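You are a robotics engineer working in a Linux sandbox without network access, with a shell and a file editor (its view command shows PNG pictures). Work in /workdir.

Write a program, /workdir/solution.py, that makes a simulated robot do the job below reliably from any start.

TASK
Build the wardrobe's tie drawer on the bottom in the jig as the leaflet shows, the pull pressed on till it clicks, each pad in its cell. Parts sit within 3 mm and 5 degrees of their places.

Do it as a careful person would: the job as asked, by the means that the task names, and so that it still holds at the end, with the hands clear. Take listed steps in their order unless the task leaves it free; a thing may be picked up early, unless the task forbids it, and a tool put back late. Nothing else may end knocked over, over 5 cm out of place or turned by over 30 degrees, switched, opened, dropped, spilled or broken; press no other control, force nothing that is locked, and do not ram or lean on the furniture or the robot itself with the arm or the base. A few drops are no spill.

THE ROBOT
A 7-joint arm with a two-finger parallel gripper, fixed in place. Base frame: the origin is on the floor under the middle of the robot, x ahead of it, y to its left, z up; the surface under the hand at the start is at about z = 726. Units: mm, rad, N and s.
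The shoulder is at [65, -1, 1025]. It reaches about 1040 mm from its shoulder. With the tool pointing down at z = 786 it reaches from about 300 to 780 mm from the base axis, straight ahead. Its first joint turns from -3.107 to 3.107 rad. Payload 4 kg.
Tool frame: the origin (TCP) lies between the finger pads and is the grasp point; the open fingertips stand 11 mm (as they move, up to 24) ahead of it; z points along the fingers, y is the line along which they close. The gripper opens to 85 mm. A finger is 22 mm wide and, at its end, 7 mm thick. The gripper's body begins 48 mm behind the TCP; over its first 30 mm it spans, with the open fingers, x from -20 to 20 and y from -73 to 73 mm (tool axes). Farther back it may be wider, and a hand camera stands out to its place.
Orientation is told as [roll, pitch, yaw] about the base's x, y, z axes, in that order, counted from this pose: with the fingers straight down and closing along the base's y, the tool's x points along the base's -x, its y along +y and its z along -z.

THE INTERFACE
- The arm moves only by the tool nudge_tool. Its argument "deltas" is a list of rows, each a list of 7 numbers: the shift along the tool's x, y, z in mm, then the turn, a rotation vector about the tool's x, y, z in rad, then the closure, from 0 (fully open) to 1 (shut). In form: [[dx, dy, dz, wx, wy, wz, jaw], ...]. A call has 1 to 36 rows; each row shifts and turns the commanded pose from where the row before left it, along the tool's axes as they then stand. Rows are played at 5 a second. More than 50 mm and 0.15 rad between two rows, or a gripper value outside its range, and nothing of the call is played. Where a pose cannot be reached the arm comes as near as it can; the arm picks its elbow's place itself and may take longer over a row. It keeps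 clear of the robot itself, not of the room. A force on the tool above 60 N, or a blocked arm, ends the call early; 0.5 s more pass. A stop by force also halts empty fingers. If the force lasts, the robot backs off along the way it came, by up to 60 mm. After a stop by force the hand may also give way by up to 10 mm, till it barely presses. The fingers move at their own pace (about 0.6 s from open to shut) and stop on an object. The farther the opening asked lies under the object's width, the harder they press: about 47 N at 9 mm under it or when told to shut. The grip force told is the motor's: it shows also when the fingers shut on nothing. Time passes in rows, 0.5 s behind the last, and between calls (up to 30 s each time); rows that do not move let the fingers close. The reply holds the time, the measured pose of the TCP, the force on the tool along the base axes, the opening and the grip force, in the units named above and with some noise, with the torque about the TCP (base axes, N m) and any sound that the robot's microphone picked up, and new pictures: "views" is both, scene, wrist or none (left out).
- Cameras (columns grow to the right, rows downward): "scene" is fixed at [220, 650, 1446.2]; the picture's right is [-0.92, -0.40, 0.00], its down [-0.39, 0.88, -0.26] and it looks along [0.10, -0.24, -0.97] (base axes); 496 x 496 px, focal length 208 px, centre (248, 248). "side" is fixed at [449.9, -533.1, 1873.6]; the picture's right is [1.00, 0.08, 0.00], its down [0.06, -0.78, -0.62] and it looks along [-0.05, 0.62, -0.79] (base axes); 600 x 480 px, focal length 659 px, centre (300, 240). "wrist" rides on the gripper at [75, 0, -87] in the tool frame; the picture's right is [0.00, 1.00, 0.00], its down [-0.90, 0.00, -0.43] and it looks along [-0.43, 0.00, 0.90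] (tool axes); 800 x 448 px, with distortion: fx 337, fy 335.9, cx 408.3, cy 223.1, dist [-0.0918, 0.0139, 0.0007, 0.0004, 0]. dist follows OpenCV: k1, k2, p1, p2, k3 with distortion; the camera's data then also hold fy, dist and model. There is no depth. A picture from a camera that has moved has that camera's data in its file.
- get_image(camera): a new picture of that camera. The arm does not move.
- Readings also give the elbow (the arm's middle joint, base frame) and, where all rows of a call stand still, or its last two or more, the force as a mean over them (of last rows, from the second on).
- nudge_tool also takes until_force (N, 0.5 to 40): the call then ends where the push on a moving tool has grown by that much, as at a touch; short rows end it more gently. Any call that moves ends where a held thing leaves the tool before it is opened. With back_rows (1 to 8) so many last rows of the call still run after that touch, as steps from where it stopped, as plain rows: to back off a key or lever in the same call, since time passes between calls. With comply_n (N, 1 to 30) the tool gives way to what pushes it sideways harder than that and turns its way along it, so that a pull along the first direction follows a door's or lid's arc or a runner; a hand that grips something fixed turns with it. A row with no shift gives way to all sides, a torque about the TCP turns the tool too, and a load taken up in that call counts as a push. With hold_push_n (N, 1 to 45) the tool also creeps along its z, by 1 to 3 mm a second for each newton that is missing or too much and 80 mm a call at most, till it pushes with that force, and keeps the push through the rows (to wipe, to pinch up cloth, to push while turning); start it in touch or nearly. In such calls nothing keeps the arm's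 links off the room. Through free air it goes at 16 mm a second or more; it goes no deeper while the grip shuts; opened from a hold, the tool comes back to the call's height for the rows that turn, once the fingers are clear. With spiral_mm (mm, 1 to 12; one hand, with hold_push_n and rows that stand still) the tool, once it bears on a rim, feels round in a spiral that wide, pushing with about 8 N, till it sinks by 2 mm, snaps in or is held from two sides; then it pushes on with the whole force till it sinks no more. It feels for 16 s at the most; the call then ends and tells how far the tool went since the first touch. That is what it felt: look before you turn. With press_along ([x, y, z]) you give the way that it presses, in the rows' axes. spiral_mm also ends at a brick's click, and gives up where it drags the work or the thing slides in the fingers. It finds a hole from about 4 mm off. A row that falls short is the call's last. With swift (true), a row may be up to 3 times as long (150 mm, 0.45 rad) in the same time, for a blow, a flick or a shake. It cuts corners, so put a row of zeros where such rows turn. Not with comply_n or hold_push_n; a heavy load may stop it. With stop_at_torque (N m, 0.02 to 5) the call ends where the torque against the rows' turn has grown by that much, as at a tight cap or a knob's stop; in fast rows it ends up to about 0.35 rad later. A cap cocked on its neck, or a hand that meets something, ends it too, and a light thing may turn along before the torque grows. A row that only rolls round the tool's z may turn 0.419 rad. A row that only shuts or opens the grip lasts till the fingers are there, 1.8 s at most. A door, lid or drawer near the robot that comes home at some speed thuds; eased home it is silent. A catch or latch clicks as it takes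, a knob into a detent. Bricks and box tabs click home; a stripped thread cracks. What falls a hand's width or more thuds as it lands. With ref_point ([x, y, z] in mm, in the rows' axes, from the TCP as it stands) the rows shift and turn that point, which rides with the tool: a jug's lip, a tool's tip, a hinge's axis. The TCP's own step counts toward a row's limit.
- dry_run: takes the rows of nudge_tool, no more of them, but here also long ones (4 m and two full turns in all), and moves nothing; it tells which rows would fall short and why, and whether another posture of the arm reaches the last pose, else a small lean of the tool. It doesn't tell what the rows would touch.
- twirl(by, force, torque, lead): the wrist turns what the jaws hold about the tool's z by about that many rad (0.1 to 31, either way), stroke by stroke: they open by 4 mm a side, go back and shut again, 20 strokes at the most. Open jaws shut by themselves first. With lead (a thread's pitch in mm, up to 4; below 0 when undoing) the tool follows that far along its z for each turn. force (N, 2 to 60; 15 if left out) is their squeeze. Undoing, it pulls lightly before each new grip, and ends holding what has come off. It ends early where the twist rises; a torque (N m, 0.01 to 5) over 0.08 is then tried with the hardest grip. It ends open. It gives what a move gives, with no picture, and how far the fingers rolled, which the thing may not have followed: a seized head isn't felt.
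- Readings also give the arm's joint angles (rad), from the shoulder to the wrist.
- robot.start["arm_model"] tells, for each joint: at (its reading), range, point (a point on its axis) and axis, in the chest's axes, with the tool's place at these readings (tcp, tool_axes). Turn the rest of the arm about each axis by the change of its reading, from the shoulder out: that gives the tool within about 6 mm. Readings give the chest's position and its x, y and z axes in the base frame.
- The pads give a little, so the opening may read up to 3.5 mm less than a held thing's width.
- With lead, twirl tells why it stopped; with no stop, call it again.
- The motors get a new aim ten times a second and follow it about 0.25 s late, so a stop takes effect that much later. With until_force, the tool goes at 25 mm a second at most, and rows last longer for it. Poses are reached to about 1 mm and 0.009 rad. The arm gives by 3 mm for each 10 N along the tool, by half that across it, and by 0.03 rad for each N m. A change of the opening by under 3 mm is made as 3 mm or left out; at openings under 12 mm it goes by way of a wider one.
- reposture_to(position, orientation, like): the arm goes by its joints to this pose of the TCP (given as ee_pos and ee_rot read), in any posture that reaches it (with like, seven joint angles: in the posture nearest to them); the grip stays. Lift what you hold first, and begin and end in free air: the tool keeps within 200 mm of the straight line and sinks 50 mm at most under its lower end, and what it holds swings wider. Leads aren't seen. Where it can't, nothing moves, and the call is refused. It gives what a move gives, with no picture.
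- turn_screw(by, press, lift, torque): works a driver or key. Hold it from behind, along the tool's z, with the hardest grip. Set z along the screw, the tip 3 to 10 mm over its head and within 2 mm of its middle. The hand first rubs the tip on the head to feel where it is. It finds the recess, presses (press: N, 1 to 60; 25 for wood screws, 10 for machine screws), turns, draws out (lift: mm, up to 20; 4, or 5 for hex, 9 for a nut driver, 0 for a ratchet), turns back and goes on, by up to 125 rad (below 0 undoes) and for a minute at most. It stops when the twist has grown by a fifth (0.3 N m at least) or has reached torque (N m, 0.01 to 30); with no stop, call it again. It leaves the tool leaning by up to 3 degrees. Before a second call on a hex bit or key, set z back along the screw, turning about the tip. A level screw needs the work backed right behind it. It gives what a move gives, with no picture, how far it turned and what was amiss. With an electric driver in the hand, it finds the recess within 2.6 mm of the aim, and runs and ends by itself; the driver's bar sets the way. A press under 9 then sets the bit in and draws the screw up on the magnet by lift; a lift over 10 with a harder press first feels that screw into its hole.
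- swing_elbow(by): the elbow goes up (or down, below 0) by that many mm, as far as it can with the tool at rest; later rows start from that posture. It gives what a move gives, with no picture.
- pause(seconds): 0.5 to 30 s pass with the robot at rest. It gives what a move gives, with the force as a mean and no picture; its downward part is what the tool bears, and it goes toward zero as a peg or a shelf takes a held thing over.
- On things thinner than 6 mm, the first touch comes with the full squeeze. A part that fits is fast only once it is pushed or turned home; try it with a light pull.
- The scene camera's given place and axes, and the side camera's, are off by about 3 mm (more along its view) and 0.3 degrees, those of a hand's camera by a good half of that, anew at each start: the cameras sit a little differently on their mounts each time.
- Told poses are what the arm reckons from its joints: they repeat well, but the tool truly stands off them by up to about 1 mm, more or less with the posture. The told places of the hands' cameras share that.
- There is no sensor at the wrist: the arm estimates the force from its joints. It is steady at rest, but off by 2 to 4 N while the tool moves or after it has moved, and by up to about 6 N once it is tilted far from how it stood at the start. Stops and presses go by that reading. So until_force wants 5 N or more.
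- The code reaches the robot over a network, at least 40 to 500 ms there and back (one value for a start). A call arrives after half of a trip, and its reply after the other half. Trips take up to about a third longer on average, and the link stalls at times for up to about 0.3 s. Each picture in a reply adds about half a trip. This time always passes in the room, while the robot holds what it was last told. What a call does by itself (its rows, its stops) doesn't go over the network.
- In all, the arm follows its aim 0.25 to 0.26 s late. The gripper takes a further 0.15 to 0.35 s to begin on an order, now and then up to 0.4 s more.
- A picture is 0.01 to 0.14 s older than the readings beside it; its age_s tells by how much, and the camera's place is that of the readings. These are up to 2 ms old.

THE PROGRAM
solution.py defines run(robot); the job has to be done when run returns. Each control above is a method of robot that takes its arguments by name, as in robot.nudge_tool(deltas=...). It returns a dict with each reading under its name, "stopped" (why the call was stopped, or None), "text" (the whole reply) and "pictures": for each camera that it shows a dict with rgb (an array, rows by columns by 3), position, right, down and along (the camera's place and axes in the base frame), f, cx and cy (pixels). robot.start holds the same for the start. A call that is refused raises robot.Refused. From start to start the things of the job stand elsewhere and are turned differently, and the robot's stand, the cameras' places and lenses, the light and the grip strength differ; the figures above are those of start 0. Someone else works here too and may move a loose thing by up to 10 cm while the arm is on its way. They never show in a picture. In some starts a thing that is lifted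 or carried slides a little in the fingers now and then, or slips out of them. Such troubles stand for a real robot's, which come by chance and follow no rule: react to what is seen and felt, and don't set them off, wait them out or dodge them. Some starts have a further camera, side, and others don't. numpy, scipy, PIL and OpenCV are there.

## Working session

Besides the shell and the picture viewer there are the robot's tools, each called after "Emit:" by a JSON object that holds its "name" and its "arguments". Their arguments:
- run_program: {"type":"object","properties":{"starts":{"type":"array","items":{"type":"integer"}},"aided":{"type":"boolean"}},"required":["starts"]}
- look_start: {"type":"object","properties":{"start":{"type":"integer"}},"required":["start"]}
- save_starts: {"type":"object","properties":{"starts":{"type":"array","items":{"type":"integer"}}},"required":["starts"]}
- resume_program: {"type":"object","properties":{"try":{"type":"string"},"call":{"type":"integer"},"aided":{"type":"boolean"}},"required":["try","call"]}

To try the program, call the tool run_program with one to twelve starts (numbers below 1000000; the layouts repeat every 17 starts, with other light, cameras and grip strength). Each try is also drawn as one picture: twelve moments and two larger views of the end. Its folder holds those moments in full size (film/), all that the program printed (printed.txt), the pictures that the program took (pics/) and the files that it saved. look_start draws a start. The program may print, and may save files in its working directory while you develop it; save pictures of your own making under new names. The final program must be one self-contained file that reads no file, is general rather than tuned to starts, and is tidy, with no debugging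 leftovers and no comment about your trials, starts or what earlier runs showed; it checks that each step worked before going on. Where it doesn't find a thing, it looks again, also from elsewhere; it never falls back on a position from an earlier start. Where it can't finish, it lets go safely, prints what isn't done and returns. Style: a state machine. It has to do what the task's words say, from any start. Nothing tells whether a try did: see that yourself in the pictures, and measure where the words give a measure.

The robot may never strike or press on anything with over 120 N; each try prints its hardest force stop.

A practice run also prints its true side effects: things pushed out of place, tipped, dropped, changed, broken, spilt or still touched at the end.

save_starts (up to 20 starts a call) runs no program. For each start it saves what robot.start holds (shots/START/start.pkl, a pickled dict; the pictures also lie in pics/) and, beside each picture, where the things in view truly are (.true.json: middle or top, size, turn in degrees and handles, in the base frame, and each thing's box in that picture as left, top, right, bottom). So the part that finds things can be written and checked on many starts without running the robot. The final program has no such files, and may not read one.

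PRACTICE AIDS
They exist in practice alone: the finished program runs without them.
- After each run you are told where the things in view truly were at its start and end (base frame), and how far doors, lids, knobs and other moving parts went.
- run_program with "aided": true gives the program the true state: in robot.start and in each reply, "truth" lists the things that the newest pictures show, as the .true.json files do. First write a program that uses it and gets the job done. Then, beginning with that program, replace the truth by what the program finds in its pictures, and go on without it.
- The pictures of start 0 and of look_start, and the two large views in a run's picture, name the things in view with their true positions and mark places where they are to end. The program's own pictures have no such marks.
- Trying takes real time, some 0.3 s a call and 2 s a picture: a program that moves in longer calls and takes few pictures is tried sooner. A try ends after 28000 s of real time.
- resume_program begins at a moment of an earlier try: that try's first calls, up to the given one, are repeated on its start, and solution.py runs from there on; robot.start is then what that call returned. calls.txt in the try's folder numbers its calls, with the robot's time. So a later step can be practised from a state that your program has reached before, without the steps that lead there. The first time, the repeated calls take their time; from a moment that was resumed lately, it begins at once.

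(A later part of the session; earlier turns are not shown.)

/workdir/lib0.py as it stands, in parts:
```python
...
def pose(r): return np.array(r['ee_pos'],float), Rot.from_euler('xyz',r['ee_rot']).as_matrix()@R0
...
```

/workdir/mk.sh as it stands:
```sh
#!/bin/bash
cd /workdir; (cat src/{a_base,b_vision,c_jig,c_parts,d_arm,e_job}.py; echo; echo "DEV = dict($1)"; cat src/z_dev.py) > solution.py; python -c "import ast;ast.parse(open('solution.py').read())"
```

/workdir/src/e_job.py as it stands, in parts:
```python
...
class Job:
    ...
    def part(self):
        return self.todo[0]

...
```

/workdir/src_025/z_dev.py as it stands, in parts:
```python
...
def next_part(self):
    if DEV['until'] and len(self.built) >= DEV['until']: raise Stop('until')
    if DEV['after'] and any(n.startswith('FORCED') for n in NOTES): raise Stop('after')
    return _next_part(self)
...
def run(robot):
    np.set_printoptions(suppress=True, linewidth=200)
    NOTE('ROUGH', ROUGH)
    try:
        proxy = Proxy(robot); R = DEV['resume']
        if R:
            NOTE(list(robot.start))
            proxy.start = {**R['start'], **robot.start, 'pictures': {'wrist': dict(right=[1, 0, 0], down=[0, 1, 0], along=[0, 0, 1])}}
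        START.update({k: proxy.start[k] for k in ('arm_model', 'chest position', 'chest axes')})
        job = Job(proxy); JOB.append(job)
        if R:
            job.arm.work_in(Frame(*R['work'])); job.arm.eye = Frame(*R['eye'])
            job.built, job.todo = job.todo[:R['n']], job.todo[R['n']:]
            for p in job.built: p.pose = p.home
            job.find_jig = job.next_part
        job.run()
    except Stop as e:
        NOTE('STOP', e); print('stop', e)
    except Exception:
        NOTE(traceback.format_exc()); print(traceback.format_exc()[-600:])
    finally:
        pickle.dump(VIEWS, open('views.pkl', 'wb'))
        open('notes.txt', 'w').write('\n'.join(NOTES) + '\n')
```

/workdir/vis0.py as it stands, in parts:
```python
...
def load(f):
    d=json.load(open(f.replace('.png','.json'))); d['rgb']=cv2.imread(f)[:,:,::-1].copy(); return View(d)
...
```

```bash
cd /workdir; ./mk.sh "until=4"; cat tmp/show.sh; cat dv.py; cat tmp/f7.py; cat tmp/g17.py
```

```text
#!/bin/bash
# show.sh RUN PATTERN N : the notes from PATTERN on, without the looking round
awk "/$2/{f=1} f" runs/$1/notes.txt | sed 's/off \[[^]]*\]//; s/M \[[^]]*\]//; s/J \[[^]]*\]//; s/  */ /g; s/stopped in row/stop/' | cut -c1-140 | awk '/## find_fallen/{s=1} /^FALLEN/{s=0} /## search/{s=1; print} /^TROUBLE|## approach/{s=0} !s' | grep -v "^HOME.*\[0. 0.\]" | head -$3
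import pickle,sys,glob
for f in 'a_base b_vision c_jig c_parts d_arm'.split(): exec(open(f'src/{f}.py').read())
np.set_printoptions(suppress=True,linewidth=170)
def fmt(f): return '(%.2f %.2f %.2f | %.2f %.2f %.2f)' % (*f.p, *(Rotation.from_matrix(f.R).as_rotvec() / DEG))
VERB=[0]
def NOTE(*a):
    if VERB[0]: print('     ',*a)
import json
class Views:
    def __init__(s,run):
        s.dir=glob.glob(f'runs/{run}*' if '_' not in run else f'runs/{run}')[0]; s.meta=pickle.load(open(s.dir+'/views.pkl','rb'))
        s.files={}
        for f in sorted(glob.glob(s.dir+'/pics/*_wrist.json')):
            j=json.load(open(f)); s.files[tuple(j['position']),tuple(j['down']),j.get('age_s')]=f[:-4]+'png'
    def __len__(s): return len(s.meta)
    def __getitem__(s,i):
        d=s.meta[i]; p=dict(d['pic']); p['rgb']=cv2.imread(s.files[tuple(p['position']),tuple(p['down']),p.get('age_s')])[:,:,::-1]
        v=View(p,Frame(*d['tool']),Frame(*d['eye']),d['opening']); v.truth=d['truth']; v.work=Frame(*d['work']); v.clock=d['clock']; return v
views=Views
def old9(s):
    J,c,log=pickle.load(open(f'runs/009_start{s}/log.pkl','rb')); jig=Frame([*c[:2],741],J)
    T={t:Frame(r['ee_pos'],Rotation.from_euler('xyz',r['ee_rot']).as_matrix()@FINGERS_DOWN) for t,r,p in log}
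    p=log[0][2]; u,_,vt=np.linalg.svd(np.array([p[k] for k in ('right','down','along')]).T); eye=Frame(CAMERA_IN_TOOL,T[log[0][0]].R.T@u@vt)
    mk=lambda: {t:View(p,jig.inverse@T[t],eye,r['opening']) for t,r,p in log}
    V=mk(); j,eye,_=calibrate([V[k] for k in ('c0','c1','c2','c3')],eye); jig=jig@j
    truth={(x['name'],tuple(x['centre'])):(x['name'],jig.inverse(x['centre']),x['yaw']-jig.yaw/DEG) for t,r,p in log for x in r['truth']}
    return mk(),jig,eye,list(truth.values())
def draw(v,pts=(),crop=None,sc=1,label=''):
    im=v.rgb[:,:,::-1].astype(np.uint8).copy(); x0,y0,x1,y1=crop or (0,0,800,448)
    im=cv2.resize(im[y0:y1,x0:x1],None,fx=sc,fy=sc,interpolation=cv2.INTER_CUBIC if sc>=1 else cv2.INTER_AREA)
    for P,col in zip(pts,[(0,255,0),(0,0,255),(255,0,0),(255,0,255),(0,255,255),(255,255,0)]*3):
        for u in v.pixels(v.camera.inverse(P)): cv2.circle(im,tuple(int(round(t)) for t in (u-[x0,y0]+.5)*sc-.5),1 if sc>1 else 0,col,-1)
    cv2.putText(im,str(label),(4,14),0,.5,(0,255,255),1)
    return im
def sheet(L,n,out='tmp/m.png'):
    H=max(i.shape[0] for i in L);W=max(i.shape[1] for i in L)
    L=[cv2.copyMakeBorder(i,0,H-i.shape[0],0,W-i.shape[1],0) for i in L]; L+=[np.zeros_like(L[0])]*((-len(L))%n)
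    cv2.imwrite(out,np.vstack([np.hstack(L[i:i+n]) for i in range(0,len(L),n)]))
if __name__=='__main__':
    V=views(sys.argv[1]); sheet([draw(V[int(k)],sc=float(sys.argv[3]),label=k) for k in sys.argv[4:]],int(sys.argv[2]))
exec(open('tmp/f4.py').read().split("if __name__=='__main__':\n  ims")[0])
ims=[]
for a in sys.argv[1:]:
    d,k=a.split(':'); vs,part,spot,others=case('runs/'+d,int(k)); VERB[0]=1; print(a,end=''); P=part.locate(vs,spot,others); VERB[0]=0
    ims.append(np.hstack([wire(v,part,P and P[0],sc=.7) for v in vs]))
cv2.imwrite('tmp/o.png',np.vstack(ims))
import pickle,sys,json,glob,time
exec(open('solution.py').read()); np.set_printoptions(suppress=True)
def mkjob(s,n):
    st=pickle.load(open(f'shots/{s}/start.pkl','rb')); T=[]
    for f in glob.glob(f'shots/{s}/pics/*.true.json'):
        for t in json.load(open(f))['things']:
            if not any(t['centre']==u['centre'] for u in T): T.append(t)
    b=[t for t in T if t['name']=='long divider']; J=Frame.level(*np.mean([t['centre'][:2] for t in b],0),741,(b[0]['yaw']-90)*DEG).moved([-210,0,0,0,0,0])
    class R: start=st
    job=Job(R); job.arm.work_in(J); job.built,job.todo=job.todo[:n],job.todo[n:]
    for p in job.built: p.pose=p.home
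    return job
if __name__=='__main__':
  for s in range(17):
    job=mkjob(s,9); p=job.part; out=''; t=time.time()
    for x,y,z,yaw in ((-280,0,-5,90),(-280,0,-5,0),(-280,0,-5,45),(-280,0,-5,135)):
        p.pose=p.flipped(Frame.level(x,y,z,yaw*DEG)); job.room=Room(job.blocks()); c,k=job.taking()
        if k is None: out+=' | none'; continue
        c2,tool=job.laying(k.held,k.gap); q=tool@k.held
        out+=' | %4.0f t%3.0f y%4.0f'%(c,q.tilt/DEG,yaw_and_lean(tool.R)[0]/DEG)
    print(s,out,'%.1fs'%(time.time()-t))
```

Emit:
{"name": "run_program", "arguments": {"starts": [121,123], "aided": true}}

```text
start 121: the program ran to its end; ended at 259 s after 132 calls; force stops 0; side effects: none; picture: runs/026_start121/film.png
truly, at the start (base frame, mm): drawer side middle [251.0, 548.0, 755.0], turned -45.0 degrees; drawer side middle [216.0, 583.0, 755.0], turned 135.0 degrees; beech drawer back middle [180.0, 619.0, 759.0], turned -135.0 degrees; walnut drawer front middle [145.0, 654.0, 765.0], turned -135.0 degrees; long divider middle [534.0, 265.0, 753.0], turned 45.0 degrees; long divider middle [555.0, 244.0, 753.0], turned 45.0 degrees; short divider middle [576.0, 223.0, 753.0], turned 45.0 degrees; short divider middle [598.0, 202.0, 753.0], turned 45.0 degrees; short divider middle [619.0, 180.0, 753.0], turned 45.0 degrees; watch cushion middle [645.0, -21.0, 737.0], turned 92.0 degrees; watch cushion middle [764.0, 279.0, 737.0], turned 61.0 degrees; watch cushion middle [633.0, 87.0, 737.0], turned -53.0 degrees; ring pad middle [756.0, 160.0, 735.0], turned 81.0 degrees; ring pad middle [676.0, 358.0, 735.0], turned 50.0 degrees; edge pull middle [307.0, 697.0, 725.0], turned -63.0 degrees; drawer bottom middle [396.0,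 403.0, 736.0], turned -45.0 degrees
truly, at the end (base frame, mm): drawer side middle [312.0, 489.0, 761.0], turned -45.0 degrees; drawer side middle [481.0, 319.0, 761.0], turned 135.0 degrees; beech drawer back middle [465.0, 472.0, 765.0], turned 135.0 degrees; walnut drawer front middle [328.0, 335.0, 771.0], turned -45.0 degrees; long divider middle [534.0, 265.0, 753.0], turned 45.0 degrees; long divider middle [555.0, 244.0, 753.0], turned 45.0 degrees; short divider middle [576.0, 223.0, 753.0], turned 45.0 degrees; short divider middle [598.0, 202.0, 753.0], turned 45.0 degrees; short divider middle [619.0, 180.0, 753.0], turned 45.0 degrees; watch cushion middle [645.0, -21.0, 737.0], turned 92.0 degrees; watch cushion middle [764.0, 279.0, 737.0], turned 61.0 degrees; watch cushion middle [633.0, 87.0, 737.0], turned -53.0 degrees; ring pad middle [756.0, 160.0, 735.0], turned 81.0 degrees; ring pad middle [676.0, 358.0, 735.0], turned 50.0 degrees; edge pull middle [307.0, 697.0, 725.0], turned -63.0 degrees; drawer bottom middle [396.0, 403.0, 736.0], turned -45.0 degrees
stop until

start 123: the program ran to its end; ended at 221 s after 140 calls; force stops 0; side effects: none; picture: runs/026_start123/film.png
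truly, at the start (base frame, mm): drawer side middle [216.0, 513.0, 755.0], turned -45.0 degrees; drawer side middle [180.0, 548.0, 755.0], turned 135.0 degrees; beech drawer back middle [145.0, 583.0, 759.0], turned -135.0 degrees; walnut drawer front middle [110.0, 619.0, 765.0], turned -135.0 degrees; long divider middle [499.0, 230.0, 753.0], turned 45.0 degrees; long divider middle [520.0, 209.0, 753.0], turned 45.0 degrees; short divider middle [541.0, 187.0, 753.0], turned 45.0 degrees; short divider middle [562.0, 166.0, 753.0], turned 45.0 degrees; short divider middle [583.0, 145.0, 753.0], turned 45.0 degrees; watch cushion middle [617.0, -55.0, 737.0], turned 106.0 degrees; watch cushion middle [458.0, 66.0, 737.0], turned 115.0 degrees; watch cushion middle [539.0, -6.0, 737.0], turned 165.0 degrees; ring pad middle [707.0, 121.0, 735.0], turned -145.0 degrees; ring pad middle [717.0, 303.0, 735.0], turned -130.0 degrees; edge pull middle [464.0, 507.0, 725.0], turned 81.0 degrees; drawer bottom middle [361.0, 368.0, 736.0], turned -45.0 degrees
truly, at the end (base frame, mm): drawer side middle [276.0, 452.0, 761.0], turned -45.0 degrees; drawer side middle [446.0, 283.0, 761.0], turned 135.0 degrees; beech drawer back middle [429.0, 436.0, 765.0], turned 135.0 degrees; walnut drawer front middle [292.0, 299.0, 771.0], turned -45.0 degrees; long divider middle [499.0, 230.0, 753.0], turned 45.0 degrees; long divider middle [520.0, 209.0, 753.0], turned 45.0 degrees; short divider middle [541.0, 187.0, 753.0], turned 45.0 degrees; short divider middle [562.0, 166.0, 753.0], turned 45.0 degrees; short divider middle [583.0, 145.0, 753.0], turned 45.0 degrees; watch cushion middle [617.0, -55.0, 737.0], turned 106.0 degrees; watch cushion middle [458.0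, 66.0, 737.0], turned 115.0 degrees; watch cushion middle [539.0, -6.0, 737.0], turned 165.0 degrees; ring pad middle [707.0, 121.0, 735.0], turned -145.0 degrees; ring pad middle [717.0, 303.0, 735.0], turned -130.0 degrees; edge pull middle [464.0, 507.0, 725.0], turned 81.0 degrees; drawer bottom middle [361.0, 367.0, 736.0], turned -45.0 degrees
stop until
```

```bash
cd /workdir; for s in 121 123; do grep -E "^##|TROUBLE|DROP|SLID|SALV|CLEAR|candidate" runs/026_start$s/notes.txt | tr '\n' ';' | cut -c1-1800; echo; echo; cat runs/025_start$s/printed.txt | cut -c1-200; grep -n -i "left the\|slip\|stop" runs/025_start$s/calls.txt | head -20; head -3 runs/025_start$s/calls.txt; done
```

```text
## find_jig left side;## calibrate left side;## next_part left side;## approach left side;## grasp left side;## check_grip left side;## enter left side;## seat left side;## push_home left side;## inspect left side;## next_part right side;## approach right side;## grasp right side;## check_grip right side;## enter right side;## seat right side;## inspect right side;## next_part front;## approach front;## grasp front;## check_grip front;## enter front;## seat front;## inspect front;## next_part back;## approach back;## grasp back;## check_grip back;## enter back;## seat back;## inspect back;## next_part near long divider;


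front: the hand was stopped on its way (stopped in row 4: the held thing left the tool; the commanded pose is now the measured one)
front: it does not stand anywhere
front: the hand was stopped on its way (stopped in row 8: the held thing left the tool; the commanded pose is now the measured one)
Not done: front, back, near long divider, far long divider, left short divider, middle short divider, right short divider, pull, left watch cushion, middle watch cushion, right watch cushion, near rin
1 1.2 s nudge_tool
2 7.6 s reposture_to
3 8.7 s nudge_tool
## find_jig left side;## calibrate left side;## next_part left side;## approach left side;## grasp left side;## check_grip left side;## enter left side;## seat left side;## push_home left side;## inspect left side;## next_part right side;## approach right side;## grasp right side;## check_grip right side;## enter right side;## seat right side;## inspect right side;## next_part front;## approach front;## grasp front;## check_grip front;## enter front;## seat front;## push_home front;## inspect front;## next_part back;## approach back;## grasp back;## check_grip back;## enter back;## seat back;## inspect back;## next_part near long divider;


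left side: the hand was stopped on its way (stopped in row 7: the held thing left the tool; the commanded pose is now the measured one)
left side: the fingers did not get it
left side: the fingers did not get it
Not done: left side, right side, front, back, near long divider, far long divider, left short divider, middle short divider, right short divider, pull, left watch cushion, middle watch cushion, right 
1 1.4 s nudge_tool
2 7.7 s reposture_to
3 8.5 s nudge_tool
```

```bash
cd /workdir; ls runs/025_start123/pics | grep png | tr '\n' ' '; echo; ls runs/025_start121/pics | grep png | tr '\n' ' '; echo; sed -n 18,60p runs/025_start123/calls.txt | tr '\n' ';'; cat tmp/f4.py
```

```text
000_scene.png 000_side.png 000_wrist.png 004_wrist.png 005_wrist.png 007_wrist.png 008_wrist.png 009_wrist.png 011_wrist.png 012_wrist.png 013_wrist.png 015_wrist.png 020_wrist.png 022_wrist.png 027_wrist.png 029_wrist.png 030_wrist.png 031_wrist.png 050_wrist.png 051_wrist.png 053_wrist.png 054_wrist.png 055_wrist.png 063_wrist.png 064_wrist.png 065_wrist.png 067_wrist.png 073_wrist.png 075_wrist.png 076_wrist.png 077_wrist.png 083_wrist.png 085_wrist.png 086_wrist.png 087_wrist.png 093_wrist.png 094_wrist.png 096_wrist.png 097_wrist.png 103_wrist.png 104_wrist.png 105_wrist.png 107_wrist.png 117_wrist.png 118_wrist.png 119_wrist.png 120_wrist.png 127_wrist.png 128_wrist.png 129_wrist.png 130_wrist.png 140_wrist.png 
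000_scene.png 000_side.png 000_wrist.png 004_wrist.png 005_wrist.png 007_wrist.png 008_wrist.png 010_wrist.png 011_wrist.png 013_wrist.png 014_wrist.png 016_wrist.png 021_wrist.png 024_wrist.png 048_wrist.png 050_wrist.png 055_wrist.png 058_wrist.png 085_wrist.png 086_wrist.png 091_wrist.png 094_wrist.png 098_wrist.png 100_wrist.png 101_wrist.png 102_wrist.png 104_wrist.png 110_wrist.png 112_wrist.png 113_wrist.png 114_wrist.png 115_wrist.png 117_wrist.png 118_wrist.png 119_wrist.png 120_wrist.png 122_wrist.png 123_wrist.png 124_wrist.png 126_wrist.png 127_wrist.png 128_wrist.png 130_wrist.png 131_wrist.png 132_wrist.png 134_wrist.png 135_wrist.png 136_wrist.png 137_wrist.png 139_wrist.png 140_wrist.png 141_wrist.png 142_wrist.png 144_wrist.png 148_wrist.png 149_wrist.png 150_wrist.png 152_wrist.png 153_wrist.png 154_wrist.png 156_wrist.png 157_wrist.png 163_wrist.png 164_wrist.png 165_wrist.png 166_wrist.png 178_wrist.png 179_wrist.png 181_wrist.png 182_wrist.png 194_wrist.png 195_wrist.png 196_wrist.png 198_wrist.png 209_wrist.png 
18 40.6 s nudge_tool;19 41.8 s nudge_tool;20 42.8 s nudge_tool;21 44.8 s nudge_tool;22 46.4 s nudge_tool;23 48.8 s nudge_tool;24 50.8 s nudge_tool;25 66.0 s nudge_tool;26 69.2 s nudge_tool;27 70.6 s nudge_tool;28 72.0 s nudge_tool;29 74.3 s nudge_tool;30 76.9 s nudge_tool;31 77.7 s nudge_tool;32 79.5 s nudge_tool;33 82.1 s nudge_tool;34 83.3 s nudge_tool;35 84.1 s nudge_tool;36 85.4 s nudge_tool;37 86.4 s nudge_tool;38 87.9 s nudge_tool;39 90.8 s nudge_tool;40 92.7 s nudge_tool;41 94.6 s nudge_tool;42 96.4 s nudge_tool;43 125.0 s nudge_tool;44 128.9 s nudge_tool;45 131.9 s nudge_tool;46 133.2 s nudge_tool;47 136.8 s nudge_tool;48 138.3 s nudge_tool;49 140.2 s nudge_tool;50 141.9 s nudge_tool;51 167.6 s nudge_tool;52 171.6 s nudge_tool;53 174.6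 s nudge_tool;54 176.0 s nudge_tool;55 179.6 s nudge_tool;56 181.1 s nudge_tool;57 183.0 s nudge_tool;58 184.8 s nudge_tool;59 209.3 s nudge_tool;60 213.2 s nudge_tool;exec(open('dv.py').read().split("if __name__")[0])
import time,re
def case(d,which=-1):
    V=Views(d[5:]); N=open(d+'/notes.txt').read().split('\n'); i=[k for k,l in enumerate(N) if l.startswith('FALLEN')][which]
    n=[int(l.split()[1]) for l in N[:i] if l.startswith('  view')][-4:]; name=' '.join([l for l in N[:i] if l.startswith('##')][-1].split()[2:])
    spot=np.array([float(x) for x in N[i][8:-1].split()]); K={p.name:p for p in kit()}; others=[]
    for nm,p,R in V.meta[n[0]]['others']: K[nm].pose=Frame(p,R); others.append(K[nm])
    dr=[l for l in N[:i] if l.startswith('DROP')]
    if dr: K[name].bearing=rotation(np.array(dr[-1].split('|')[1].strip(' )').split(),float)*DEG)[:,0]
    return [V[k] for k in n],K[name],spot,others
def wire(v,part,pose,col=(0,255,0),sc=.6):
    im=np.ascontiguousarray(v.rgb[...,::-1]); C=np.array(list(product((-.5,.5),(-.5,.5),(0,-1))))*part.size
    P=v.pixels(v.camera.inverse(pose(C))) if pose else []
    for i in range(len(P)):
        for j in range(i):
            if (np.abs(C[i]-C[j])>0).sum()==1: cv2.line(im,tuple(np.int32(P[i])),tuple(np.int32(P[j])),(0,0,255) if C[i,2]==C[j,2]==0 else col,1,cv2.LINE_AA)
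    return cv2.resize(im[:,130:670],None,fx=sc,fy=sc,interpolation=cv2.INTER_AREA)
if __name__=='__main__':
  ims=[]
  for d in sorted(glob.glob('runs/020*')):
    vs,part,spot,others=case(d); t=time.time(); VERB[0]=1
    print(d[-2:],part.name,end=''); P=part.locate(vs,spot,others); VERB[0]=0
    ims.append(wire(vs[0],part,P and P[0],sc=.7))
    if P:
        part.pose=P[0]; room=Room([o.block for o in others]); W=[]
        for k in part.takes():
            c=max(room.overlap(p,k.gap,1).max() for p in (k.tool,k.tool.moved([0,0,-60,0,0,0]))); W.append((3*max(0,c)-k.merit,c,k))
        s,c,k=min(W,key=lambda w:w[0]); print('        %.1fs'%(time.time()-t),round(s,1),round(c,1),k.width,round(k.gap),(yaw_and_lean(k.tool.R)[1]/DEG).round(),k.held.p.round())
  cv2.imwrite('tmp/o.png',np.vstack([np.hstack(ims[i:i+4]) for i in (0,4,8)]))
```

```bash
cd /workdir; cat > tmp/pm.py <<'E'
import sys,cv2,numpy as np
d,n,sc=sys.argv[1],int(sys.argv[2]),float(sys.argv[3]); L=[]
for k in sys.argv[4:]:
    im=cv2.imread(f'runs/{d}/pics/{int(k):03d}_wrist.png')[:,130:670]; im=cv2.resize(im,None,fx=sc,fy=sc,interpolation=cv2.INTER_AREA); cv2.putText(im,k,(4,14),0,.5,(0,255,255),1); L.append(im)
L+=[np.zeros_like(L[0])]*(-len(L)%n)
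cv2.imwrite('tmp/m.png',np.vstack([np.hstack(L[i:i+n]) for i in range(0,len(L),n)]))
E
python tmp/pm.py 025_start123 4 0.75 22 27 29 30 31 50 53 55 63 73 83 127; cp tmp/m.png tmp/m1.png; python tmp/pm.py 025_start121 4 0.75 94 98 100 101 102 110 144 148 152 163 178 194
```

```text
(no output)
```

View /workdir/tmp/m1.png

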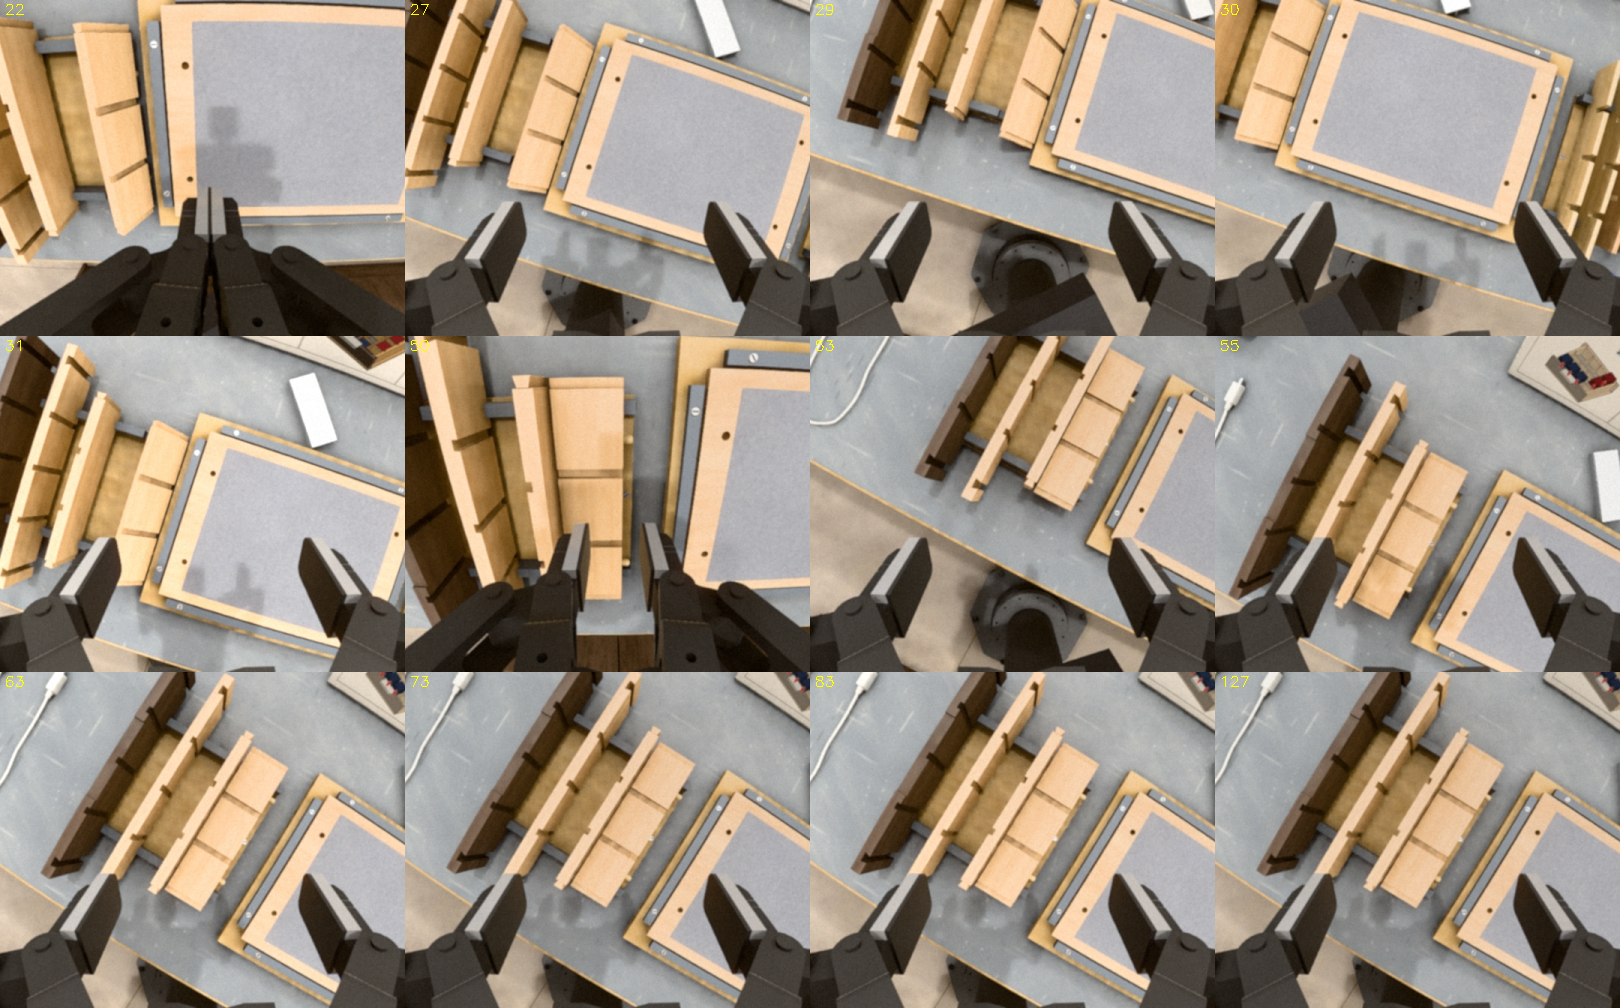

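View /workdir/tmp/m.png

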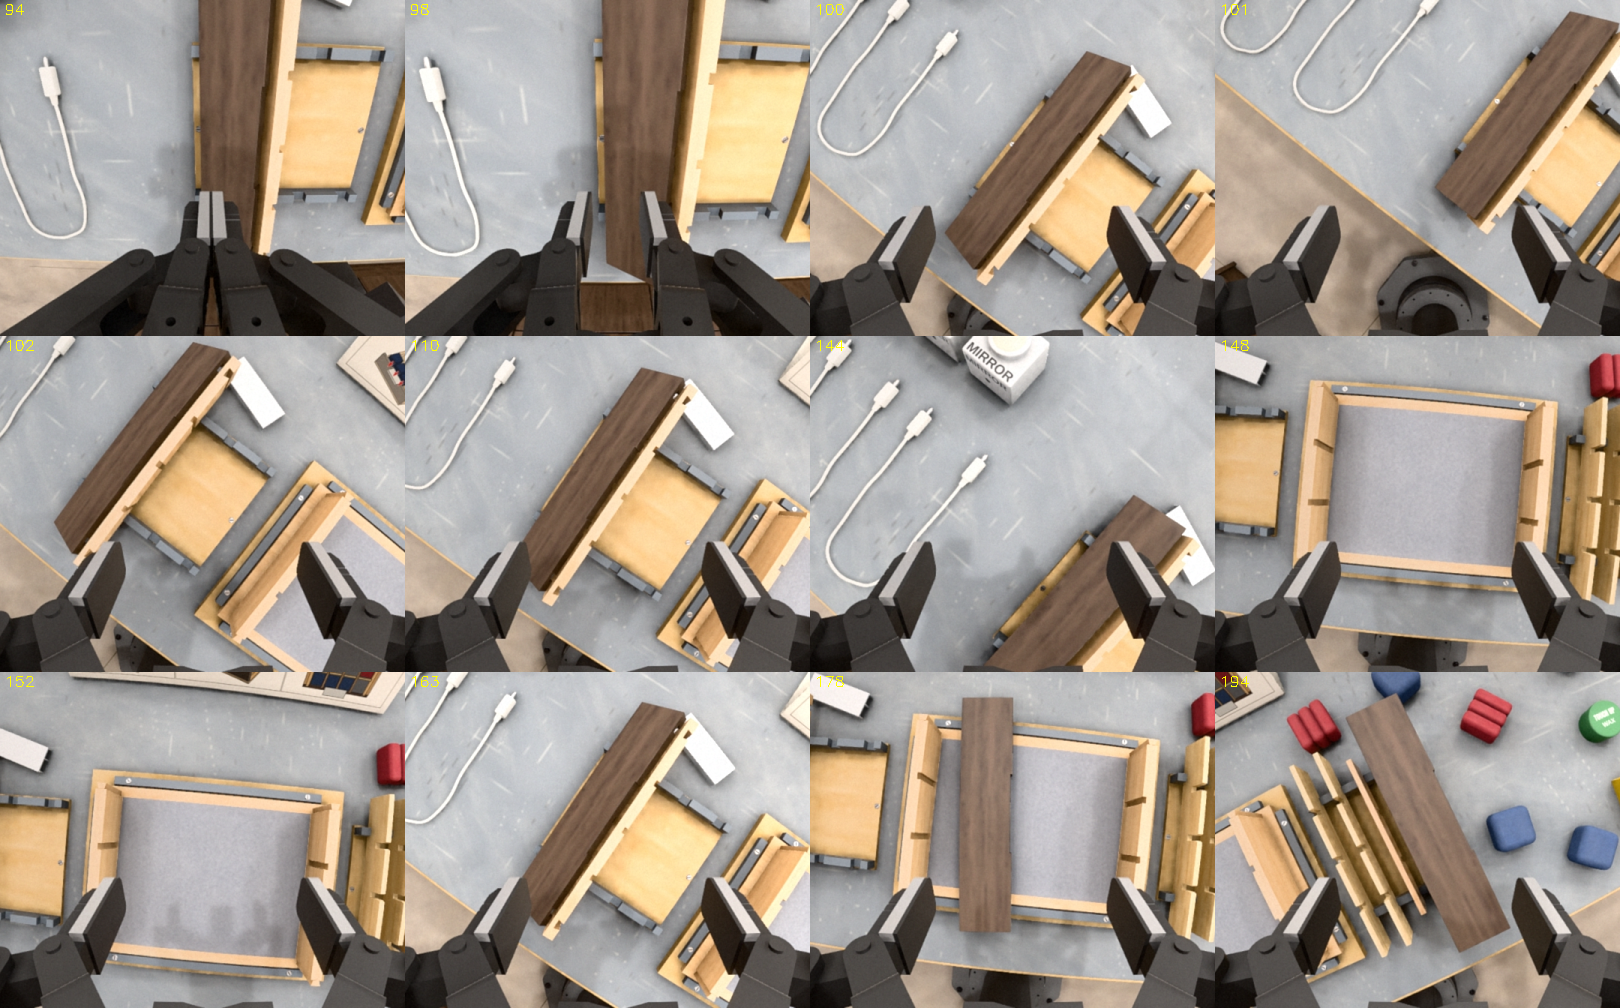

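```bash
cd /workdir; head -26 runs/025_start123/calls.txt | tr '\n' ';'; echo; grep -E "^  t=|^##" runs/026_start123/notes.txt | head -30 | cut -c1-70; sed -n 60,175p runs/025_start121/calls.txt | sed 's/ s nudge_tool//' | tr '\n' ';'; tail -3 runs/025_start121/calls.txt; cat runs/025_start123/pics/027_wrist.json
```

```text
1 1.4 s nudge_tool;2 7.7 s reposture_to;3 8.5 s nudge_tool;4 13.9 s nudge_tool;5 15.1 s nudge_tool;6 18.4 s nudge_tool;7 19.8 s nudge_tool;8 23.0 s nudge_tool;9 24.3 s nudge_tool;10 28.4 s nudge_tool;11 31.4 s nudge_tool;12 32.5 s nudge_tool;13 34.3 s nudge_tool;14 35.5 s nudge_tool;15 36.3 s nudge_tool;16 37.9 s nudge_tool;17 39.8 s nudge_tool;18 40.6 s nudge_tool;19 41.8 s nudge_tool;20 42.8 s nudge_tool;21 44.8 s nudge_tool;22 46.4 s nudge_tool;23 48.8 s nudge_tool;24 50.8 s nudge_tool;25 66.0 s nudge_tool;26 69.2 s nudge_tool;
## find_jig left side
  t=1.3 [ 189.8  418.5 1090.3] yaw 0.0 [ 0. -0.] off [-0.3 -0.2  0.3] 
  t=8.5 [ 434.   180.9 1066.8] yaw -157.4 [  5.6 -13.9] off [0.1 0.1 0
## calibrate left side
  t=13.4 [-65.3  30.2 103.3] yaw 0.1 [ 0.1 -0.1] off [-0.3  0.2  0.3] 
  t=14.6 [-85.2 -30.5 153. ] yaw 0.0 [ 0.2 -0.1] off [-0.2 -0.5  0. ] 
  t=17.9 [-39.9  34.9  83.1] yaw -90.0 [-0.2  0. ] off [ 0.1 -0.1  0.1
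  t=19.3 [ 40.3  54.8 143.5] yaw -89.9 [-0.1 -0. ] off [ 0.3 -0.2  0.5
  t=22.5 [ 65.3  30.2 103.1] yaw -180.0 [0.1 0.1] off [0.3 0.2 0.1] F 
  t=23.8 [ 85.1 -30.1 153.5] yaw -179.9 [0.2 0.1] off [ 0.1 -0.1  0.5]
  t=27.8 [  2.8 -60.9 170. ] yaw -84.0 [25.1  2.8] off [-0.4  0.1  0.6
## next_part left side
## approach left side
  t=31.0 [-205.9   18.6  105. ] yaw -89.8 [ 0.  -0.1] off [-0.9  0.6  
## grasp left side
  t=32.1 [-205.8   19.4   76.1] yaw -89.8 [ 0.  -0.1] off [-0.3  0.1  
  t=33.9 [-205.6   18.7   45.8] yaw -89.8 [-0.1 -0.1] off [-0.1 -0.6  
  t=35.1 [-205.9   19.8   45.9] yaw -89.8 [ 0.  -0.1] off [-0.4  0.5  
  t=35.9 [-205.9   19.8   45.9] yaw -89.8 [ 0.  -0.1] off [-0.4  0.5  
  t=37.2 [-205.9   19.7   70.1] yaw -89.8 [ 0.  -0.1] off [-0.4  0.4  
## check_grip left side
  t=39.4 [-89.7  -7.  142.9] yaw -89.8 [ 0.  -0.2] off [ 0.3 -0.   1. 
  t=40.4 [-119.9   20.   141.9] yaw -89.8 [-0.1 -0.2] off [ 0.4  0.5 -
## enter left side
  t=41.8 [-120.5   20.    82. ] yaw -89.8 [ 0.  -0.1] off [-0.2  0.6  
  t=43.1 [-120.5   19.5   64.1] yaw -89.8 [-0.1 -0.1] off [-0.2  0.   
  t=44.5 [-120.6   19.8   64.6] yaw -89.5 [ 0.  -0.1] off [-0.3  0.3  
  t=45.8 [-120.1   20.2   64.9] yaw -89.4 [ 0.1 -0.1] off [0.2 0.8 1. 
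  t=47.2 [-120.3   19.8   64.5] yaw -89.7 [ 0.  -0.1] off [0.1 0.7 0.6
  t=48.6 [-120.9   19.5   65.3] yaw -89.7 [ 0.1 -0.1] off [-0.5  0.4  
60 118.5;61 119.8;62 121.4;63 122.7;64 125.2;65 129.2;66 130.9;67 133.1;68 134.7;69 135.9;70 137.9;71 139.3;72 140.6;73 142.2;74 143.5;75 145.5;76 148.5;77 150.9;78 153.4;79 155.8;80 189.3;81 192.9;82 196.3;83 198.0;84 202.0;85 204.2;86 206.6;87 208.9;88 221.4;89 224.6;90 228.1;91 231.8;92 236.2;93 239.9;94 246.1;95 250.8;96 255.3;97 260.3;98 268.5;99 274.4;100 281.2;101 287.4;102 293.6;103 297.4;104 300.8;105 304.8;106 308.6;107 314.2;108 318.1;109 321.9;110 326.5;111 329.4;112 330.5;113 331.9;114 335.0;115 337.2;116 339.9;117 342.0;118 356.2;119 358.3;120 360.6;121 362.8;122 395.2;123 398.8;124 402.1;125 404.0;126 408.0;127 410.0;128 412.5;129 414.9;130 432.7;131 436.4;132 438.1;133 440.3;134 443.0;135 445.1;136 447.8;137 448.9;138 450.5;139 451.8;140 453.8;141 455.8;142 458.4;143 460.6;144 477.8;145 481.8;146 483.5;147 485.7;148 488.6;149 490.7;150 494.0;151 496.7;152 498.3;153 499.7;154 502.8;155 504.8;156 507.2;157 509.4;158 523.8;159 527.2;160 529.5;161 532.3;162 533.9;163 535.2;164 537.8;165 539.4;166 540.8;167 544.1;165 539.4 s nudge_tool
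166 540.8 s nudge_tool
167 544.1 s nudge_tool
{"position": [264.4, 405.3, 1042.0], "right": [0.8913, -0.4535, 0.0039], "down": [-0.4535, -0.8912, 0.01], "along": [-0.0011, -0.0108, -1.0], "f": 337.0, "cx": 408.3, "cy": 223.1, "fy": 335.9, "dist": [-0.0918, 0.0139, 0.0007, 0.0004, 0], "model": "radial", "age_s": 0.094}
```

```bash
cd /workdir; cat > mkfall.py <<'E'
# usage: mkfall.py DEVRUN N x y "extra" : resume build that begins by looking for part N fallen near x, y
import sys,pickle,subprocess
t,n=sys.argv[1],int(sys.argv[2]); M=pickle.load(open(f'runs/{t}/views.pkl','rb'))[-1]; st=M['start']
R=dict(n=n,fallen=(float(sys.argv[3]),float(sys.argv[4])),work=[a.tolist() for a in M['work']],eye=[a.tolist() for a in M['eye']],start={k:st[k] for k in('arm_model','chest position','chest axes')})
subprocess.run(['./mk.sh',f'resume={R!r}, until={n+1}, {sys.argv[5]}'])
E
python - <<'E'
exec(open('/workdir/tmp/ed.py').read())
import os; os.chdir('/workdir')
s=open('src/z_dev.py').read()
s=s.replace("""            job.find_jig = job.next_part
""","""            job.find_jig = job.next_part
            if R.get('fallen'):
                job.next_part(); job.suspects = [np.array([*R['fallen'], 0])]; job.find_jig = job.find_fallen; job.arm.gap = 85
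                job.part.bearing = job.part.pose.R[:, 0] if job.part.pose else job.part.bearing
""")
open('src/z_dev.py','w').write(s)
E
cat tmp/ed.py; python mkfall.py 026_start123 0 -150 0 ""
```

```text
def sub(f,a,b,n=1):
    f='/workdir/src/'+f+'.py'; s=open(f).read(); assert s.count(a)>=1,(f,a); assert n!=1 or s.count(a)==1,(f,a,s.count(a)); open(f,'w').write(s.replace(a,b))
def cut(f,a,b,new):
    f='/workdir/src/'+f+'.py'; s=open(f).read(); i=s.index(a); j=s.index(b,i); open(f,'w').write(s[:i]+new+s[j:])
```

Emit:
{"name": "resume_program", "arguments": {"try": "025_start123", "call": 20, "aided": true}}

```text
start 123: the program ran to its end; ended at 428 s after 103 calls; force stops 0; side effects: none; picture: runs/027_start123/film.png
truly, at the start (base frame, mm): drawer side middle [216.0, 513.0, 755.0], turned -45.0 degrees; drawer side middle [180.0, 548.0, 755.0], turned 135.0 degrees; beech drawer back middle [145.0, 583.0, 759.0], turned -135.0 degrees; walnut drawer front middle [110.0, 619.0, 765.0], turned -135.0 degrees; long divider middle [499.0, 230.0, 753.0], turned 45.0 degrees; long divider middle [520.0, 209.0, 753.0], turned 45.0 degrees; short divider middle [541.0, 187.0, 753.0], turned 45.0 degrees; short divider middle [562.0, 166.0, 753.0], turned 45.0 degrees; short divider middle [583.0, 145.0, 753.0], turned 45.0 degrees; watch cushion middle [617.0, -55.0, 737.0], turned 106.0 degrees; watch cushion middle [458.0, 66.0, 737.0], turned 115.0 degrees; watch cushion middle [539.0, -6.0, 737.0], turned 165.0 degrees; ring pad middle [707.0, 121.0, 735.0], turned -145.0 degrees; ring pad middle [717.0, 303.0, 735.0], turned -130.0 degrees; edge pull middle [464.0, 507.0, 725.0], turned 81.0 degrees; drawer bottom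 middle [361.0, 368.0, 736.0], turned -45.0 degrees
truly, at the end (base frame, mm): drawer side middle [212.0, 529.0, 749.0], turned -41.0 degrees; drawer side middle [181.0, 549.0, 755.0], turned 135.0 degrees; beech drawer back middle [145.0, 583.0, 759.0], turned -135.0 degrees; walnut drawer front middle [110.0, 619.0, 765.0], turned -135.0 degrees; long divider middle [499.0, 230.0, 753.0], turned 45.0 degrees; long divider middle [520.0, 209.0, 753.0], turned 45.0 degrees; short divider middle [541.0, 187.0, 753.0], turned 45.0 degrees; short divider middle [562.0, 166.0, 753.0], turned 45.0 degrees; short divider middle [583.0, 145.0, 753.0], turned 45.0 degrees; watch cushion middle [617.0, -55.0, 737.0], turned 106.0 degrees; watch cushion middle [458.0, 66.0, 737.0], turned 115.0 degrees; watch cushion middle [539.0, -6.0, 737.0], turned 165.0 degrees; ring pad middle [707.0, 121.0, 735.0], turned -145.0 degrees; ring pad middle [717.0, 303.0, 735.0], turned -130.0 degrees; edge pull middle [464.0, 507.0, 725.0], turned 81.0 degrees; drawer bottom middle [361.0, 368.0, 736.0], turned -45.0 degrees
left side: the fingers did not get it
left side: the fingers did not get it
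left side: the fingers did not get it
Not done: left side, right side, front, back, near long divider, far long divider, left short divider, middle short divider, right short divider, pull, left watch cushion, middle watch cushion, right watch cushion, near ring pad, far ring pad
```

```bash
cd /workdir; tmp/show.sh 027_start123 "FALLEN" 95
```

```text
FALLEN [-150. 0. 0.]
candidate 2.02 (-204.33 -5.32 11.87 | 50.03 -49.59 -79.91)
## salvage left side
SALVAGE -7.8 12 40 (-204.33 -5.32 11.87 | 50.03 -49.59 -79.91) (-195.63 -5.41 24.25 | 120.10 119.87 15.10) [ 0. 0. 14.]
 t=61.4 [-209.7 -5.9 81.9] yaw -90.0 [ 0.4 -14.1] F [-1. -1. 0.] op 39.9 0.1 
 t=64.5 [-197.8 -5.4 30.6] yaw -90.0 [ 0.4 -13.9] F [ 0. -0. 1.] op 39.9 0.0 {'until_force': 7} stop 10: the force on the tool changed by as
 t=65.9 [-197.9 -5.6 32.4] yaw -90.0 [ 0.3 -14.1] F [ 1. -1. 0.] op 39.9 0.1 
 t=67.3 [-197.9 -4.6 36.9] yaw -90.1 [ 0.4 -14.5] F [ 1. -1. 5.] op 15.3 40.4 
 t=69.7 [-197.6 -5.6 69.7] yaw -90.0 [ 0.3 -14.1] F [ 1. -1. -2.] op 12.3 41.0 
 t=72.3 [-197.6 -5.8 165.9] yaw -90.0 [ 0.3 -14.1] F [-1. -0. -3.] op 12.3 40.8 
## put_back left side
 t=73.1 [-197.6 -5.7 166.8] yaw -90.0 [ 0.3 -14.1] F [-1. -0. -3.] op 12.3 40.7 
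 t=74.9 [-203.7 1.1 109. ] yaw -90.2 [-0. -0.3] F [ 0. -2. 1.] op 12.3 40.9 
 t=77.5 [-204.5 0.7 65. ] yaw -90.2 [-0. -0.4] F [ 1. -2. 6.] op 12.3 40.8 {'until_force': 8} 
 t=78.7 [-204.4 0.8 65. ] yaw -90.3 [-0. -0.4] F [ 2. -3. 10.] op 12.3 41.0 
 t=79.5 [-204.3 0.7 65. ] yaw -90.2 [-0. -0.3] F [ 0. -1. 2.] op 12.3 40.7 
 t=80.7 [-204.4 0.6 65. ] yaw -90.2 [-0. -0.3] F [ 0. -0. 1.] op 25.2 0.0 
 t=81.7 [-204.1 0.7 95. ] yaw -90.2 [-0. -0.3] F [ 0. -1. -1.] op 25.2 0.1 
## approach left side
grips [0.3, 7.3, 7.3, 14.3, 14.3] (-205.00 0.00 42.00 | 0.00 0.00 -90.00)
 t=84.3 [-204.4 17.8 104.3] yaw -90.2 [-0. -0.3] F [ 1. -1. 1.] op 25.2 0.1 
 view 4
measure [('(0.96 -0.35 0.21 | 0.00 0.00 0.04)', array([0.31, 0.45])), ('(0.93 -0.33 -0.14 | 0.00 0.00 -179.95)', array([0.33, 0.53]))]
FALLEN [-205. 0. 0.]
candidate 2.25 (-246.69 1.64 11.45 | 61.46 -62.12 -73.28)
## salvage left side
## draw_clear left side
CLEAR [98, 6, 5, 5, 98, 164, 164, 164] [16. 16. 0.]
 t=112.6 [-222. 1.9 93.7] yaw -0.2 [-0.2 -0.1] F [ 2. -1. 1.] op 0.0 32.8 
 t=116.6 [-222.3 1. 37. ] yaw -0.2 [-0.2 -0.1] F [ 2. -1. 0.] op 0.0 31.7 {'until_force': 6} stop 16: the force on the tool changed by as mu
 t=119.6 [-209. 16.4 37. ] yaw -0.0 [-0.1 0.3] F [-3. -3. 5.] op 0.0 30.7 
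 t=121.0 [-206.7 16.6 64. ] yaw -0.2 [-0.1 -0.1] F [ 1. 0. -1.] op 0.0 32.8 
FALLEN [-247. 2. 0.]
candidate 2.33 (-245.47 7.47 10.20 | 69.22 -69.26 -69.05)
## salvage left side
## draw_clear left side
CLEAR [89, 38, -9, 38, 89, 264, 166, 265] [22. 0. 0.]
 t=150.2 [-220.6 7.2 93.3] yaw -0.3 [-0.1 0.2] F [-0. -0. 1.] op 0.0 32.3 
 t=154.2 [-220.5 7.9 36.9] yaw -0.3 [-0.1 0.1] F [ 1. -1. 4.] op 0.0 32.6 {'until_force': 6} stop 15: the force on the tool changed by as mu
 t=157.2 [-200.3 7.5 36.8] yaw -0.0 [-0.1 0.2] F [-4. -1. 5.] op 0.0 31.5 
 t=158.5 [-198.1 7. 63.9] yaw -0.2 [-0.2 -0.1] F [-0. 0. -2.] op 0.0 32.5 
FALLEN [-245. 7. 0.]
candidate 2.11 (-246.15 5.68 11.54 | 69.86 -68.87 -69.76)
## salvage left side
## draw_clear left side
CLEAR [85, 34, -9, 34, 85, 258, 164, 258] [22. 0. 0.]
 t=187.5 [-221.6 5.5 93.5] yaw -0.0 [-0.2 -0.1] F [1. 0. 1.] op 0.0 32.8 
 t=191.1 [-221.3 5.7 36.9] yaw -0.0 [-0.2 -0.1] F [ 1. -1. 1.] op 0.0 32.8 {'until_force': 6} 
 t=194.1 [-200.5 5.5 36.7] yaw -0.0 [-0.1 0.2] F [-3. -2. 5.] op 0.0 30.8 
 t=195.5 [-199.1 5.2 63. ] yaw -0.2 [-0.2 -0.1] F [0. 0. 0.] op 0.0 32.6 
FALLEN [-246. 6. 0.]
candidate 2.05 (-246.32 7.86 10.07 | 69.30 -69.23 -69.18)
## salvage left side
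## draw_clear left side
CLEAR [90, 43, -9, 58, 90, 171, 166, 265] [22. 0. 0.]
 t=226.6 [-221.7 7. 93.5] yaw -0.2 [-0.2 -0.2] F [-0. -1. 1.] op 0.0 32.9 
 t=230.1 [-221.5 7.4 36.6] yaw -0.2 [-0.2 -0.1] F [ 1. -3. 6.] op 0.0 30.8 {'until_force': 6} 
 t=233.1 [-202.7 8.7 36.9] yaw 0.1 [-0. 0.4] F [-4. -3. 8.] op 0.0 30.7 
 t=234.5 [-199.2 7.3 61.9] yaw -0.2 [-0.2 -0.1] F [ 1. 0. -1.] op 0.0 33.5 
FALLEN [-246. 8. 0.]
candidate 2.13 (-245.72 7.92 13.76 | 62.05 -61.69 -73.80)
## salvage left side
## draw_clear left side
CLEAR [78, -7, -7, -7, 78, 150, 150, 150] [16. 16. 0.]
 t=273.2 [-221.3 7.7 93.9] yaw -0.0 [-0.1 0. ] F [0. 1. 1.] op 0.0 33.0 
 t=277.1 [-221.2 7.7 36.9] yaw -0.0 [-0.1 0. ] F [ 0. -0. 0.] op 0.0 32.9 {'until_force': 6} stop 15: the force on the tool changed by as mu
 t=280.1 [-207.9 22.7 36.7] yaw 0.1 [-0.1 0.3] F [-3. -4. 6.] op 0.0 30.8 
 t=281.5 [-205.7 22.6 63.9] yaw -0.0 [-0. -0.] F [ 0. -1. -0.] op 0.0 33.0 
FALLEN [-246. 8. 0.]
candidate 2.02 (-244.97 5.53 10.12 | 69.32 -69.21 -69.18)
## salvage left side
SALVAGE 89.6 48 64 (-244.97 5.53 10.12 | 69.32 -69.21 -69.18) (-220.97 5.58 32.62 | -127.15 -127.41 0.00) [ 0. -24. 23.]
 t=306.8 [-220.2 4.5 91.6] yaw -90.0 [-0. 0.1] F [ 0. 1. -0.] op 64.5 0.0 
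 t=309.2 [-221.1 5.6 58.6] yaw -90.1 [0. 0.2] F [-0. 1. 2.] op 64.5 1.0 {'until_force': 7} stop 8: the force on the tool changed by as much 
 t=310.7 [-220.5 4.8 62.5] yaw -90.0 [-0. 0.1] F [-0. 1. -0.] op 64.5 0.2 
 t=312.1 [-220.6 4.9 62.5] yaw -90.0 [-0. 0.1] F [-0. 1. -1.] op 0.0 32.7 
 t=313.5 [-220.6 4.9 62.5] yaw -90.0 [-0. 0.1] F [-0. 1. -1.] op 63.9 0.0 
TROUBLE the fingers did not get it
## recover left side
 t=314.3 [-220.6 4.9 62.5] yaw -90.0 [-0. 0.1] F [-0. 1. -1.] op 63.9 0.0 
 t=315.3 [-220.4 4.9 62.5] yaw -90.0 [-0. 0.1] F [-0. 1. -1.] op 69.9 0.1 
 t=316.3 [-220.3 4.5 92.4] yaw -90.0 [-0.1 -0. ] F [ 1. -1. -1.] op 69.9 0.0 
FALLEN [-245. 6. 0.]
candidate 2.19 (-245.83 6.42 8.01 | 69.57 -69.05 -69.44)
## salvage left side
## draw_clear left side
CLEAR [96, 45, -9, 45, 96, 283, 178, 283] [22. 0. 0.]
 t=352.7 [-221. 5.9 93.2] yaw -0.0 [-0.2 -0.5] F [ 1. -1. -1.] op 0.0 31.7 
 t=356.7 [-220.6 6.3 36.8] yaw -0.0 [-0.2 -0.5] F [-0. -0. 2.] op 0.0 31.4 {'until_force': 6} stop 16: the force on the tool changed by as m
 t=359.7 [-199.4 6.8 36.8] yaw -0.0 [-0.1 -0.2] F [-2. -0. 5.] op 0.0 30.9 
 t=361.0 [-198.6 5.8 64.3] yaw -0.0 [-0.1 -0.4] F [ 0. -0. -2.] op 0.0 31.3 
FALLEN [-246. 6. 0.]
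candidate 2.09 (-246.24 10.44 9.77 | 69.10 -69.31 -68.86)
## salvage left side
SALVAGE 91.9 48 64 (-246.24 10.44 9.77 | 69.10 -69.31 -68.86) (-222.30 25.52 32.18 | 127.06 127.50 0.00) [-15. -24. 22.]
```

```bash
cd /workdir; python mkfall.py 026_start121 2 301 0 ""
```

```text
(no output)
```

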